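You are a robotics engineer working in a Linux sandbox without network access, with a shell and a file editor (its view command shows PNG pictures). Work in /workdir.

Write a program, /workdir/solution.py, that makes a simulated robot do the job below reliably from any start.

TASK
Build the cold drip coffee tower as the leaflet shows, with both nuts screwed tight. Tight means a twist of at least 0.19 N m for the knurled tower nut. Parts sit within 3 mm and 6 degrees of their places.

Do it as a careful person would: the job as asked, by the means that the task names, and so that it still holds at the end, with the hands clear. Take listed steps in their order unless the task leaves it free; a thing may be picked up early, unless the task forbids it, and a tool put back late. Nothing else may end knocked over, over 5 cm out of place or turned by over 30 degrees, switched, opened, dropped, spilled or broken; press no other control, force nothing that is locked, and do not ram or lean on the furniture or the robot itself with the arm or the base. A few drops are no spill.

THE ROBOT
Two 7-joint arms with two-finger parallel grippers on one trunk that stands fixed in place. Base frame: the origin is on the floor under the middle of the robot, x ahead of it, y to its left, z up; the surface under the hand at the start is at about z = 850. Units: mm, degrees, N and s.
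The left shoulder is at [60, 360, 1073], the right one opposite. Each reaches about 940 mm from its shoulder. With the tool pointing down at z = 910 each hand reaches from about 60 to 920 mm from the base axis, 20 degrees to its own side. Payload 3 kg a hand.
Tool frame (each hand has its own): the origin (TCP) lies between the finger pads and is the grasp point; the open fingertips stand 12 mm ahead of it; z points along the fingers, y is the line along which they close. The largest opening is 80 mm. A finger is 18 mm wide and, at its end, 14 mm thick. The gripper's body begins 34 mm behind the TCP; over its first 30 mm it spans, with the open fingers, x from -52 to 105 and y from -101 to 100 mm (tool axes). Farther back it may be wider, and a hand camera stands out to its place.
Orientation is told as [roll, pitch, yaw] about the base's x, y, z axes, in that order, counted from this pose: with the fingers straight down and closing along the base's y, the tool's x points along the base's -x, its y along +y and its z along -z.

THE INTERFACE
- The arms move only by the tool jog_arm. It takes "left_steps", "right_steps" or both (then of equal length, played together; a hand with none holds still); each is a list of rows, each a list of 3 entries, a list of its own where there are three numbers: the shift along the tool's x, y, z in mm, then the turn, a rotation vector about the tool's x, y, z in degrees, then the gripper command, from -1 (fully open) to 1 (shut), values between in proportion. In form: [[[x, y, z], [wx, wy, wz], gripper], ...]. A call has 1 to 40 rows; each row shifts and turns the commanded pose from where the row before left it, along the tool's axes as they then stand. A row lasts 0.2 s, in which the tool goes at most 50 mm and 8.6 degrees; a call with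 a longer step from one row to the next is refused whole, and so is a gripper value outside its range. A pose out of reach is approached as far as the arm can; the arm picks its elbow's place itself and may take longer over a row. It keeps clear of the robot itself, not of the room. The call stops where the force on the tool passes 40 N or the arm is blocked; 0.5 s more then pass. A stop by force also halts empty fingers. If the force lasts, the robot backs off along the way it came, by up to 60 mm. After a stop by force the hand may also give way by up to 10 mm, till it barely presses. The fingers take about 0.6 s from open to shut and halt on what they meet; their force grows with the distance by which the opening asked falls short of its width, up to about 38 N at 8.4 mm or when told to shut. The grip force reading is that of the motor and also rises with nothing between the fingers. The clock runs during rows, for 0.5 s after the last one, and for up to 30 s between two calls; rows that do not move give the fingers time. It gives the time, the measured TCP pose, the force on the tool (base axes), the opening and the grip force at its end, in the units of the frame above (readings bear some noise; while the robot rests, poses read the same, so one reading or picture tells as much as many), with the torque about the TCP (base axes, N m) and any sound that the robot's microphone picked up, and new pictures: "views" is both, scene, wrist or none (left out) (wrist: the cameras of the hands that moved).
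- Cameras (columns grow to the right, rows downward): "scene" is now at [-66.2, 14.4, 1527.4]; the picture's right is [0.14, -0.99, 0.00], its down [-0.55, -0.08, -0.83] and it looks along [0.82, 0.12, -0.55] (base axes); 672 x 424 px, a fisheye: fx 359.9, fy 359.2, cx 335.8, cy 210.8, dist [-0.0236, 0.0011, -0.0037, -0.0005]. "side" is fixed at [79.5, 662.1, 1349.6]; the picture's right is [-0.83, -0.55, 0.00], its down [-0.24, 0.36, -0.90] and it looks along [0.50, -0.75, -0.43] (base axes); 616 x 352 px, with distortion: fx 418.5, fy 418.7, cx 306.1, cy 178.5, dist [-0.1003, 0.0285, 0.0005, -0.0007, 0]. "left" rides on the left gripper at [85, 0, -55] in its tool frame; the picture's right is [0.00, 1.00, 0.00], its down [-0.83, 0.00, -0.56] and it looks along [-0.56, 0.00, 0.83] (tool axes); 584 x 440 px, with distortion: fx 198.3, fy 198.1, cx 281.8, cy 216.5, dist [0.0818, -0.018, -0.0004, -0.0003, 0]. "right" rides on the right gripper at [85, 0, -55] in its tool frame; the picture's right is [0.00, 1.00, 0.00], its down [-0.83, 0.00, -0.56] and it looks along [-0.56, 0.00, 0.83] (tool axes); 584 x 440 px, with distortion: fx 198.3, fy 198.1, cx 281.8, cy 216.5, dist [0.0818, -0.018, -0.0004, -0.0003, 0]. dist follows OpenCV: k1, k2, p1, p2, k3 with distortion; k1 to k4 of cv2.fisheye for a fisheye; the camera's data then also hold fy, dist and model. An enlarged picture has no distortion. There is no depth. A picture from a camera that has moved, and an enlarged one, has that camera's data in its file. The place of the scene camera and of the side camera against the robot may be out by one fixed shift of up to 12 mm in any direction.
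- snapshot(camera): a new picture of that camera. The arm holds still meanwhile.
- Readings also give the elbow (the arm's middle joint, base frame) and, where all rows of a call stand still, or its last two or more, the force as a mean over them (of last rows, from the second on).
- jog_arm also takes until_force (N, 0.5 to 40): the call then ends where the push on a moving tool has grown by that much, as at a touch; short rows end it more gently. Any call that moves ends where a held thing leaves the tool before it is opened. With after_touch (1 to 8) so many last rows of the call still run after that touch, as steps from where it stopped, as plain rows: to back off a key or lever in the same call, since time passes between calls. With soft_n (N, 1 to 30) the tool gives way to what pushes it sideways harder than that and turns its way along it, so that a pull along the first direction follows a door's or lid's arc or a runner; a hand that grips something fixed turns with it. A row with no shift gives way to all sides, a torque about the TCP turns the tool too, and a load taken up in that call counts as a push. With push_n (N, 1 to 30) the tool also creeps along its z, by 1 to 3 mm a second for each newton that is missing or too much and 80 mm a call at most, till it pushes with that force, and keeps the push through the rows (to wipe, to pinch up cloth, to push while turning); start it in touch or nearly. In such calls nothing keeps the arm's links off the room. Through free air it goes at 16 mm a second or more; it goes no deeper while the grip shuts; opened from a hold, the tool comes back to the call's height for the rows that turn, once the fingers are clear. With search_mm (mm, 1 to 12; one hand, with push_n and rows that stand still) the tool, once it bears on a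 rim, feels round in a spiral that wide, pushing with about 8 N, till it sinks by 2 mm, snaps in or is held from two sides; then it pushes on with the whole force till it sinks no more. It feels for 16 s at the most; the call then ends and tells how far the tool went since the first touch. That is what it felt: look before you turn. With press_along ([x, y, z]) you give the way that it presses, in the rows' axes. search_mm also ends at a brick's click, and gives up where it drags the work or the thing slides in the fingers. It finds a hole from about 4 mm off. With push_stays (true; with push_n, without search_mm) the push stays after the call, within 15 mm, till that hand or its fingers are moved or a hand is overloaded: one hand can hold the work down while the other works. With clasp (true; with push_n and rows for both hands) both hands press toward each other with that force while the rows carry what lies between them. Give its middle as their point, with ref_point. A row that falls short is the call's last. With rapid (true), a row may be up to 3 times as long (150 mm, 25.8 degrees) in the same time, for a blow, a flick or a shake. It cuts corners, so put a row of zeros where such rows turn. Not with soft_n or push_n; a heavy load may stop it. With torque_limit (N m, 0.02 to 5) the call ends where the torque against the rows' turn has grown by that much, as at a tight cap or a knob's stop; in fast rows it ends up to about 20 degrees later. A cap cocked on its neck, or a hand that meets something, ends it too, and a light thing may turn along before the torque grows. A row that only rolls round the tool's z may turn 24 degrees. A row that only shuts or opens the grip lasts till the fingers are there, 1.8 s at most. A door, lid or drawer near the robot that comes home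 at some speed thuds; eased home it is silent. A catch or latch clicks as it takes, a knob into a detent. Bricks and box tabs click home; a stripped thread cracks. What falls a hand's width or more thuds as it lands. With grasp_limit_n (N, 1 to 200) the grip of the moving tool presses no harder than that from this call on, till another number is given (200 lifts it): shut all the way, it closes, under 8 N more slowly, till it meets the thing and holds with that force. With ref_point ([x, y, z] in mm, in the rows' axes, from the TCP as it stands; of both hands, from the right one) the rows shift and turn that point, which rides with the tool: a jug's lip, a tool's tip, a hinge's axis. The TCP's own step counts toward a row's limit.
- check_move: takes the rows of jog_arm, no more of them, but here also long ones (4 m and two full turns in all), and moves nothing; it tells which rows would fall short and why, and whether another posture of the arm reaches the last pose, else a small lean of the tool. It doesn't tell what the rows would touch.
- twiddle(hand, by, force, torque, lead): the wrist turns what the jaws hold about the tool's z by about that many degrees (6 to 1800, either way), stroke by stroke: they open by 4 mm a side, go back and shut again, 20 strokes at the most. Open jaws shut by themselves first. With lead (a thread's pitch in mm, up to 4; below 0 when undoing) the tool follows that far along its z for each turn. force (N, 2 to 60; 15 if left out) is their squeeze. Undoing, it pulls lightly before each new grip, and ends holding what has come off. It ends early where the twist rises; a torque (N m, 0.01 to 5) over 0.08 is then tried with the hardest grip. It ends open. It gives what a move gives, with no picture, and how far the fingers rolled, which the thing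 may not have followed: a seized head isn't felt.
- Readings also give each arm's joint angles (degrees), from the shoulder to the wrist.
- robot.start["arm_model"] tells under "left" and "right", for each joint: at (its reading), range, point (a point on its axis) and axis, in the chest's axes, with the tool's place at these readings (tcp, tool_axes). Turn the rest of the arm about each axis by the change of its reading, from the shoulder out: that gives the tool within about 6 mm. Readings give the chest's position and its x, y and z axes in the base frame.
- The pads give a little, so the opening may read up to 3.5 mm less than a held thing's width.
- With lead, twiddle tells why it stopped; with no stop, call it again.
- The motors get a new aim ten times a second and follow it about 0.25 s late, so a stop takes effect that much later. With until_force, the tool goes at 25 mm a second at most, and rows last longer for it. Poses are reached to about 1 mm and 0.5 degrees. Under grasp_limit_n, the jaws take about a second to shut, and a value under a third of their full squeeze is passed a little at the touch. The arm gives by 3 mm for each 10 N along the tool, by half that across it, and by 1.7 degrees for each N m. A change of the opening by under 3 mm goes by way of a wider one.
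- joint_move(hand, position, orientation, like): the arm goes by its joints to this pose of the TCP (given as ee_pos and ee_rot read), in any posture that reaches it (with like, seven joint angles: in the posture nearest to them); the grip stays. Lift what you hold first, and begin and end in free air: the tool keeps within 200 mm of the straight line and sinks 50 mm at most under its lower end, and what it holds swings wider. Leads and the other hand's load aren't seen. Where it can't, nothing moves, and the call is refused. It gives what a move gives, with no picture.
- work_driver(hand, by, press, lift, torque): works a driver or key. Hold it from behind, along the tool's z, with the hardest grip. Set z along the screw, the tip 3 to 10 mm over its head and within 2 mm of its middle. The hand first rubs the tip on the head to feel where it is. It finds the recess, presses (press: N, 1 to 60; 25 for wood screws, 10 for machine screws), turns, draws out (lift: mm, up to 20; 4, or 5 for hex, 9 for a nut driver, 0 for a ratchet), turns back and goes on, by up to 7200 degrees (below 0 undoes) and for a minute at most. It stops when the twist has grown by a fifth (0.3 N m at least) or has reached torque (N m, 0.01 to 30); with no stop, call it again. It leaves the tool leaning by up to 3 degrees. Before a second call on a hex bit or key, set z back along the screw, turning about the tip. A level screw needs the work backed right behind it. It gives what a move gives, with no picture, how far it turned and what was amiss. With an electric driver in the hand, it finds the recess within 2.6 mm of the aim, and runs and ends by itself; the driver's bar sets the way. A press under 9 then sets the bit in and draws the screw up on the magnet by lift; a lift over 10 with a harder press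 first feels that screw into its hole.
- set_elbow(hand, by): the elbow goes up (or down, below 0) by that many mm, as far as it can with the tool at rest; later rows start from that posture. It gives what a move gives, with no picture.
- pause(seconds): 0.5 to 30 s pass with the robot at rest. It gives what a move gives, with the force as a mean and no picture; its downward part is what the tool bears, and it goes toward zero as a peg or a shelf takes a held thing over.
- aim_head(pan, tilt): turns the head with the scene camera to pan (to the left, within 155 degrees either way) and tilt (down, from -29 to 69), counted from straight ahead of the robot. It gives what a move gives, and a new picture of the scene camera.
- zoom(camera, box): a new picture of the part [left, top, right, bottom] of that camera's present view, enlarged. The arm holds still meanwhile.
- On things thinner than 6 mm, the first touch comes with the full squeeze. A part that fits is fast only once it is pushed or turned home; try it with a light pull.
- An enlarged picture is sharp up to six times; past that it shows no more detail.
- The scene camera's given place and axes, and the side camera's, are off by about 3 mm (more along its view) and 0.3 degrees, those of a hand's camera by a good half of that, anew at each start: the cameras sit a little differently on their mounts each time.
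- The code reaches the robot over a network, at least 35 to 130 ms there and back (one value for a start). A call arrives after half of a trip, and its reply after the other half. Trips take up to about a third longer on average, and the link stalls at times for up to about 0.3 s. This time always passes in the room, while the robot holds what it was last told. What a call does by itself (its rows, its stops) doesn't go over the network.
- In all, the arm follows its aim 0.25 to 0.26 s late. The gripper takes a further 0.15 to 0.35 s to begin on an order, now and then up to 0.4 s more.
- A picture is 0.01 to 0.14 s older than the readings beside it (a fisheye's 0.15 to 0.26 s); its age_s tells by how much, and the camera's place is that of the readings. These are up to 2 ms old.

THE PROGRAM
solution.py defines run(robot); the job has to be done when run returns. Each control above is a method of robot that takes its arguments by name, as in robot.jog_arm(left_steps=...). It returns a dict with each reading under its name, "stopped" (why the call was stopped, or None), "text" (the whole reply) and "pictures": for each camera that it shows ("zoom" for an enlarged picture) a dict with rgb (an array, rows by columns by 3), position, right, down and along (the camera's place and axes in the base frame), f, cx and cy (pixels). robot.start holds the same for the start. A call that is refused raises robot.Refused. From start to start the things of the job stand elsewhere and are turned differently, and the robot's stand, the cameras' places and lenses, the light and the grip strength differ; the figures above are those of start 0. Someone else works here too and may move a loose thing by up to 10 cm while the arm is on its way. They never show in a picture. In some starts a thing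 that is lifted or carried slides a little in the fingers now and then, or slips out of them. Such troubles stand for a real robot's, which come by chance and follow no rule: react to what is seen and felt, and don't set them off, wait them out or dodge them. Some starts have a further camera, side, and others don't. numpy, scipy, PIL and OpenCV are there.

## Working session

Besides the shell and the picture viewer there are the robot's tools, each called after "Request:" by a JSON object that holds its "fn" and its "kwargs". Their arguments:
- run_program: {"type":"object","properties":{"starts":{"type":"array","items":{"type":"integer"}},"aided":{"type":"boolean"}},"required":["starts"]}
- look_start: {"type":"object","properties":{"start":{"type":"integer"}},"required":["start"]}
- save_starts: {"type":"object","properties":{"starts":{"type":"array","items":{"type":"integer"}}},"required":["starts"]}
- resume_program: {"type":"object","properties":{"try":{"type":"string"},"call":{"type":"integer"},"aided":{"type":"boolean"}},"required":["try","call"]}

Start 0 reads:
t: 0.0
left_ee_pos: [628.9, 299.0, 1136.0]
left_ee_rot: [0.0, 0.0, 0.0]
left_ft_force: [0.1, 0.5, -0.8]
left_ft_torque: [-0.01, 0.01, 0.01]
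left_width: 80.1
left_grasp_force: 0.1
left_joint angles: [5.8, 2.0, 0.3, 106.4, 0.0, 71.6, 6.1]
left_elbow: [153.0, 352.8, 1388.7]
right_ee_pos: [593.7, -149.2, 1206.8]
right_ee_rot: [0.0, 0.0, 0.0]
right_ft_force: [0.4, 0.4, -0.5]
right_ft_torque: [-0.01, -0.03, -0.04]
right_width: 80.1
right_grasp_force: 0.0
right_joint angles: [16.8, 2.1, 4.9, 95.9, -0.2, 82.0, 21.7]
right_elbow: [147.7, -329.4, 1389.3]
chest position: [0.0, -0.1, 1072.9]
chest axes: [[1.0, -0.0002, 0.0], [0.0002, 1.0, 0.0], [0.0, 0.0, 1.0]]
head pan, tilt: [8.3, 33.6]
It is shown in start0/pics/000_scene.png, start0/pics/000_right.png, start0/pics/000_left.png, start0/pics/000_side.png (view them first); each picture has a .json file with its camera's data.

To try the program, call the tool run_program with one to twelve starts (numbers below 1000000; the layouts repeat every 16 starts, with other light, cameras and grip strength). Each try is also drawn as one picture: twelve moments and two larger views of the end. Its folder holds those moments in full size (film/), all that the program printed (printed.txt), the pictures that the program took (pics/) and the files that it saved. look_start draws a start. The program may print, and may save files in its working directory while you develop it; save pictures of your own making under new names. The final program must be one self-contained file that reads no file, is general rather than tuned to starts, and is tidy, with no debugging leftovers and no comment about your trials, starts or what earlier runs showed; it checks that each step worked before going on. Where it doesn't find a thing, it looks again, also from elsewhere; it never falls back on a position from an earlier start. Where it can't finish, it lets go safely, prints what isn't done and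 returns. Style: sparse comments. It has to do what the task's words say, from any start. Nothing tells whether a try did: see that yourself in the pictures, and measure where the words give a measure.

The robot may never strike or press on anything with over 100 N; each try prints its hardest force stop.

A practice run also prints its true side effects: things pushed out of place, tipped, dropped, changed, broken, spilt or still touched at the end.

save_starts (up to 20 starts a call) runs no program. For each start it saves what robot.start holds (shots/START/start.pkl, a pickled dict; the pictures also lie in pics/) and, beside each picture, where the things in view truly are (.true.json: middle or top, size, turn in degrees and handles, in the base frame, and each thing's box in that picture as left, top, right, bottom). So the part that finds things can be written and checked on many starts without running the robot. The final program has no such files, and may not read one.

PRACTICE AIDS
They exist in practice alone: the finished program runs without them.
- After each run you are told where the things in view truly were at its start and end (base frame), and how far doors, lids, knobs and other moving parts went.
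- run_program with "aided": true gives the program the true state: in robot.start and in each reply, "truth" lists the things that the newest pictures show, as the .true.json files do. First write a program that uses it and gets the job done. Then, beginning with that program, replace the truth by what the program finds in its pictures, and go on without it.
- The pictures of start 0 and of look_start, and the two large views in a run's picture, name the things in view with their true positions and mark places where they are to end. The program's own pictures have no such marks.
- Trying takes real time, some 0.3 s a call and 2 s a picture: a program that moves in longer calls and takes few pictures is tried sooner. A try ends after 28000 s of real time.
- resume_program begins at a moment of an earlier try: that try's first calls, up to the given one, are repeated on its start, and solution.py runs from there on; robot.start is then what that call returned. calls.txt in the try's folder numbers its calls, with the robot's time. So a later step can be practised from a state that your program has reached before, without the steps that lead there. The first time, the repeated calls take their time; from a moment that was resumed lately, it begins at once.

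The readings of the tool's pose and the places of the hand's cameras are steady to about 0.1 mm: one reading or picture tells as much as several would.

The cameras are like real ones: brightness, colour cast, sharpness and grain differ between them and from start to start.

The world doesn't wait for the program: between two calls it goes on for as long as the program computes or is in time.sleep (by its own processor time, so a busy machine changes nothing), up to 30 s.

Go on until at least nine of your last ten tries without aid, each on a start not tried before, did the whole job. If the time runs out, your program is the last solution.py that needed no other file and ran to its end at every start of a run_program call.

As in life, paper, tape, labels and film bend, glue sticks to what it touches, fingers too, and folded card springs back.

```bash
cd /workdir && ls -laR . | head -50 && cat start0/pics/*.json | head -200; nproc; free -g; python3 -c "import cv2, scipy, numpy; print(cv2.__version__, scipy.__version__, numpy.__version__)"
```

```text
.:
total 16
drwxr-xr-x  4 agent agent 4096 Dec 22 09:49 .
drwxr-xr-x 22 root  root  4096 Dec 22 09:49 ..
drwxr-xr-x  2 agent agent 4096 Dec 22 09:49 pics
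drwxr-xr-x  3 agent agent 4096 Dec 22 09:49 start0

./pics:
total 8
drwxr-xr-x 2 agent agent 4096 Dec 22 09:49 .
drwxr-xr-x 4 agent agent 4096 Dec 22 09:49 ..

./start0:
total 12
drwxr-xr-x 3 agent agent 4096 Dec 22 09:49 .
drwxr-xr-x 4 agent agent 4096 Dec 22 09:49 ..
drwxr-xr-x 2 agent agent 4096 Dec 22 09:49 pics

./start0/pics:
total 1324
drwxr-xr-x 2 agent agent   4096 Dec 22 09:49 .
drwxr-xr-x 3 agent agent   4096 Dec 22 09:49 ..
-rw-r--r-- 1 agent agent    272 Jan  1  1970 000_left.json
-rw-r--r-- 1 agent agent 300902 Jan  1  1970 000_left.png
-rw-r--r-- 1 agent agent    274 Jan  1  1970 000_right.json
-rw-r--r-- 1 agent agent 332505 Jan  1  1970 000_right.png
-rw-r--r-- 1 agent agent    272 Jan  1  1970 000_scene.json
-rw-r--r-- 1 agent agent 381472 Jan  1  1970 000_scene.png
-rw-r--r-- 1 agent agent    273 Jan  1  1970 000_side.json
-rw-r--r-- 1 agent agent 304534 Jan  1  1970 000_side.png
{"position": [543.7, 298.7, 1191.4], "right": [0.0005, 1.0, -0.0025], "down": [0.8275, 0.001, 0.5614], "along": [0.5614, -0.0024, -0.8275], "f": 198.3, "cx": 281.8, "cy": 216.5, "fy": 198.1, "dist": [0.0818, -0.018, -0.0004, -0.0003, 0], "model": "radial", "age_s": 0.035}{"position": [508.7, -149.7, 1261.0], "right": [0.0008, 1.0, -0.0026], "down": [0.8274, 0.0008, 0.5616], "along": [0.5616, -0.0026, -0.8274], "f": 198.3, "cx": 281.8, "cy": 216.5, "fy": 198.1, "dist": [0.0818, -0.018, -0.0004, -0.0003, 0], "model": "radial", "age_s": 0.043}{"position": [-66.2, 14.4, 1527.4], "right": [0.1448, -0.9895, 0.0], "down": [-0.5477, -0.0802, -0.8328], "along": [0.824, 0.1206, -0.5536], "f": 359.9, "cx": 335.8, "cy": 210.8, "fy": 359.2, "dist": [-0.0236, 0.0011, -0.0037, -0.0005], "model": "fisheye", "age_s": 0.203}{"position": [79.5, 662.1, 1349.6], "right": [-0.8323, -0.5543, 0.0], "down":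 [-0.2389, 0.3587, -0.9024], "along": [0.5002, -0.751, -0.431], "f": 418.5, "cx": 306.1, "cy": 178.5, "fy": 418.7, "dist": [-0.1003, 0.0285, 0.0005, -0.0007, 0], "model": "radial", "age_s": 0.087}2
               total        used        free      shared  buff/cache   available
Mem:               3           0           3           0           0           3
Swap:              0           0           0
4.12.0 1.16.1 2.3.5
```

View /workdir/start0/pics/000_scene.png

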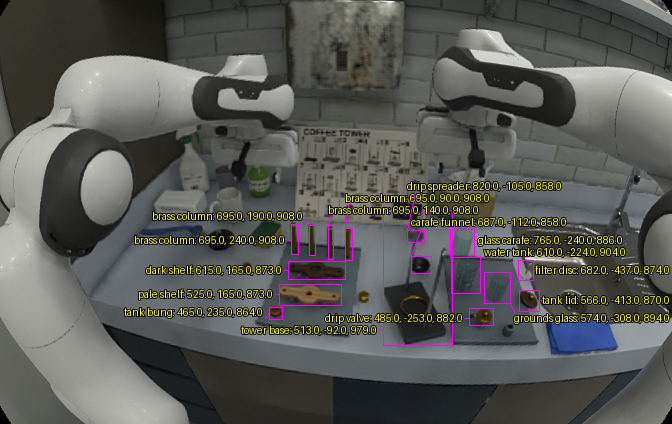

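View /workdir/start0/pics/000_right.png

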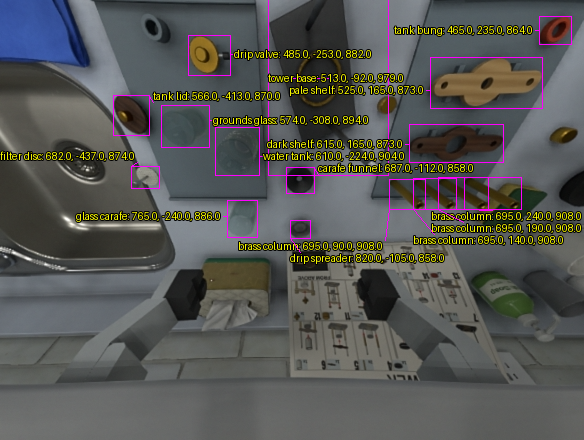

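View /workdir/start0/pics/000_left.png

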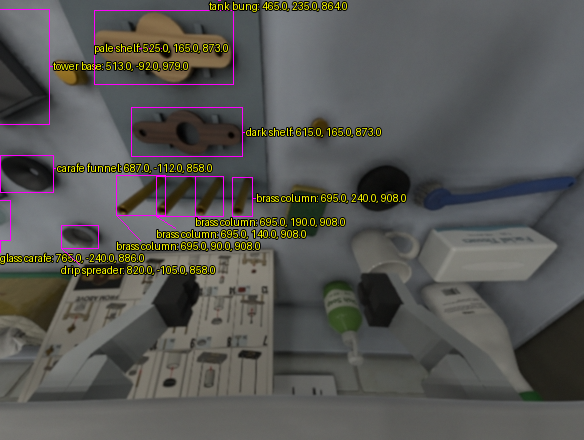

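View /workdir/start0/pics/000_side.png

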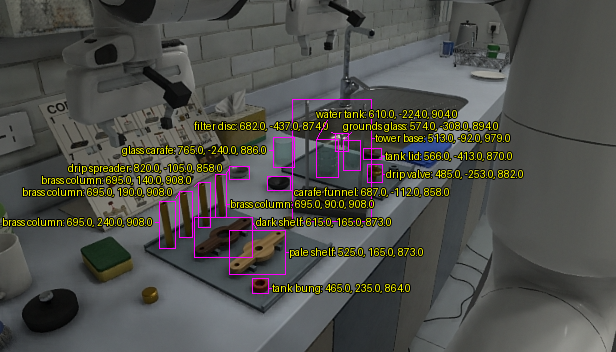

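Request:
{"fn": "save_starts", "kwargs": {"starts": [0,1,2,3,4,5,6,7,8,9,10,11,12,13,14,15]}}

```text
shots/0: start.pkl, pics/000_scene.true.json, pics/000_right.true.json, pics/000_left.true.json, pics/000_side.true.json
shots/1: start.pkl, pics/000_scene.true.json, pics/000_right.true.json, pics/000_left.true.json, pics/000_side.true.json
shots/2: start.pkl, pics/000_scene.true.json, pics/000_right.true.json, pics/000_left.true.json, pics/000_side.true.json
shots/3: start.pkl, pics/000_scene.true.json, pics/000_right.true.json, pics/000_left.true.json, pics/000_side.true.json
shots/4: start.pkl, pics/000_scene.true.json, pics/000_right.true.json, pics/000_left.true.json, pics/000_side.true.json
shots/5: start.pkl, pics/000_scene.true.json, pics/000_right.true.json, pics/000_left.true.json, pics/000_side.true.json
shots/6: start.pkl, pics/000_scene.true.json, pics/000_right.true.json, pics/000_left.true.json, pics/000_side.true.json
shots/7: start.pkl, pics/000_scene.true.json, pics/000_right.true.json, pics/000_left.true.json, pics/000_side.true.json
shots/8: start.pkl, pics/000_scene.true.json, pics/000_right.true.json, pics/000_left.true.json, pics/000_side.true.json
shots/9: start.pkl, pics/000_scene.true.json, pics/000_right.true.json, pics/000_left.true.json, pics/000_side.true.json
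shots/10: start.pkl, pics/000_scene.true.json, pics/000_right.true.json, pics/000_left.true.json, pics/000_side.true.json
shots/11: start.pkl, pics/000_scene.true.json, pics/000_right.true.json, pics/000_left.true.json, pics/000_side.true.json
shots/12: start.pkl, pics/000_scene.true.json, pics/000_right.true.json, pics/000_left.true.json, pics/000_side.true.json
shots/13: start.pkl, pics/000_scene.true.json, pics/000_right.true.json, pics/000_left.true.json, pics/000_side.true.json
shots/14: start.pkl, pics/000_scene.true.json, pics/000_right.true.json, pics/000_left.true.json, pics/000_side.true.json
shots/15: start.pkl, pics/000_scene.true.json, pics/000_right.true.json, pics/000_left.true.json, pics/000_side.true.json
```

```bash
cd /workdir && cat > solution.py <<'EOF'
import numpy as np
from PIL import Image
def run(robot):
    print(robot.start.keys())
    print(robot.start['text'])
    print(robot.start['arm_model'])
    print(robot.start.get('truth'))
    print([a for a in dir(robot) if not a.startswith('_')])
    for i,b in enumerate([[290,120,430,230],[295,125,365,180],[355,125,425,180],[295,170,365,225],[355,170,425,225],[250,210,380,340],[370,190,550,350]]):
        r=robot.zoom(camera='scene',box=b)
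        print(r['text'], r['pictures']['zoom']['rgb'].shape)
EOF
```

```text
(no output)
```

Request:
{"fn": "run_program", "kwargs": {"starts": [0], "aided": true}}

```text
start 0: the program ran to its end; ended at 1 s after 7 calls; force stops 0; side effects: none; picture: runs/002_start0/film.png
truly, at the start (base frame, mm): tower base middle [513.0, -92.0, 979.0], turned 20.0 degrees; glass carafe middle [765.0, -240.0, 886.0], turned 10.0 degrees; carafe funnel middle [687.0, -112.0, 858.0], turned -34.0 degrees; brass column middle [695.0, 240.0, 908.0], turned -90.0 degrees; brass column middle [695.0, 190.0, 908.0], turned -90.0 degrees; brass column middle [695.0, 140.0, 908.0], turned -90.0 degrees; brass column middle [695.0, 90.0, 908.0], turned -90.0 degrees; dark shelf middle [615.0, 165.0, 873.0], turned -90.0 degrees; pale shelf middle [525.0, 165.0, 873.0], turned -90.0 degrees; grounds glass middle [574.0, -308.0, 894.0], turned -14.0 degrees; filter disc middle [682.0, -437.0, 874.0], turned -88.0 degrees; drip spreader middle [820.0, -105.0, 858.0], turned -83.0 degrees; drip valve middle [485.0, -253.0, 882.0], turned -180.0 degrees; tank bung middle [465.0, 235.0, 864.0], turned 109.0 degrees; water tank middle [610.0, -224.0, 904.0], turned -45.0 degrees; tank lid middle [566.0, -413.0, 870.0], turned -123.0 degrees
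truly, at the end (base frame, mm): tower base middle [513.0, -92.0, 979.0], turned 20.0 degrees; glass carafe middle [765.0, -240.0, 886.0], turned 10.0 degrees; carafe funnel middle [687.0, -112.0, 858.0], turned -34.0 degrees; brass column middle [695.0, 240.0, 908.0], turned -90.0 degrees; brass column middle [695.0, 190.0, 908.0], turned -90.0 degrees; brass column middle [695.0, 140.0, 908.0], turned -90.0 degrees; brass column middle [695.0, 90.0, 908.0], turned -90.0 degrees; dark shelf middle [615.0, 165.0, 873.0], turned -90.0 degrees; pale shelf middle [525.0, 165.0, 873.0], turned -90.0 degrees; grounds glass middle [574.0, -308.0, 894.0], turned -14.0 degrees; filter disc middle [682.0, -437.0, 874.0], turned -88.0 degrees; drip spreader middle [820.0, -105.0, 858.0], turned -83.0 degrees; drip valve middle [485.0, -253.0, 882.0], turned -180.0 degrees; tank bung middle [465.0, 235.0, 864.0], turned 109.0 degrees; water tank middle [610.0, -224.0, 904.0], turned -45.0 degrees; tank lid middle [566.0, -413.0, 870.0], turned -123.0 degrees
 58.0, 72.0], 'yaw': 10.0, 'tilt': 0, 'foot_top_z': [850.0, 922.0]}, {'name': 'carafe funnel', 'centre': [687.0, -112.0, 858.0], 'size': [59.0, 59.0, 16.0], 'yaw': -34.0, 'tilt': 0, 'foot_top_z': [850.0, 866.0]}, {'name': 'brass column', 'centre': [695.0, 240.0, 908.0], 'size': [15.0, 14.0, 100.0], 'yaw': -90.0, 'tilt': 0, 'foot_top_z': [858.0, 958.0]}, {'name': 'brass column', 'centre': [695.0, 190.0, 908.0], 'size': [15.0, 14.0, 100.0], 'yaw': -90.0, 'tilt': 0, 'foot_top_z': [858.0, 958.0]}, {'name': 'brass column', 'centre': [695.0, 140.0, 908.0], 'size': [15.0, 14.0, 100.0], 'yaw': -90.0, 'tilt': 0, 'foot_top_z': [858.0, 958.0]}, {'name': 'brass column', 'centre': [695.0, 90.0, 908.0], 'size': [15.0, 14.0, 100.0], 'yaw':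 -90.0, 'tilt': 0, 'foot_top_z': [858.0, 958.0]}, {'name': 'dark shelf', 'centre': [615.0, 165.0, 873.0], 'size': [152.0, 60.0, 10.0], 'yaw': -90.0, 'tilt': 0, 'foot_top_z': [868.0, 878.0]}, {'name': 'pale shelf', 'centre': [525.0, 165.0, 873.0], 'size': [152.0, 60.0, 10.0], 'yaw': -90.0, 'tilt': 0, 'foot_top_z': [868.0, 878.0]}, {'name': 'grounds glass', 'centre': [574.0, -308.0, 894.0], 'size': [50.0, 50.0, 72.0], 'yaw': -14.0, 'tilt': 0, 'foot_top_z': [858.0, 930.0]}, {'name': 'filter disc', 'centre': [682.0, -437.0, 874.0], 'size': [42.0, 42.0, 49.0], 'yaw': -88.0, 'tilt': 0, 'foot_top_z': [850.0, 899.0]}, {'name': 'drip spreader', 'centre': [820.0, -105.0, 858.0], 'size': [53.0, 53.0, 16.0], 'yaw': -83.0, 'tilt': 0, 'foot_top_z': [850.0, 866.0]}, {'name': 'drip valve', 'centre': [485.0, -253.0, 882.0], 'size': [40.0, 55.0, 48.0], 'yaw': -180.0, 'tilt': 0, 'foot_top_z': [858.0, 906.0]}, {'name': 'tank bung', 'centre': [465.0, 235.0, 864.0], 'size': [28.0, 27.0, 12.0], 'yaw': 109.0, 'tilt': 0, 'foot_top_z': [858.0, 870.0]}, {'name': 'water tank', 'centre': [610.0, -224.0, 904.0], 'size': [58.0, 58.0, 92.0], 'yaw': -45.0, 'tilt': 0, 'foot_top_z': [858.0, 950.0]}, {'name': 'tank lid', 'centre': [566.0, -413.0, 870.0], 'size': [59.0, 59.0, 27.0], 'yaw': -123.0, 'tilt': 17, 'foot_top_z': [845.0, 894.0]}]
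['Refused', 'start']
4.60 times; it has an f, cx and cy of its own (672, 672, 3)
6.97 times; it has an f, cx and cy of its own (672, 672, 3)
6.97 times; it has an f, cx and cy of its own (672, 672, 3)
6.97 times; it has an f, cx and cy of its own (672, 672, 3)
6.97 times; it has an f, cx and cy of its own (672, 672, 3)
4.81 times; it has an f, cx and cy of its own (672, 672, 3)
2.93 times; it has an f, cx and cy of its own (672, 672, 3)
```

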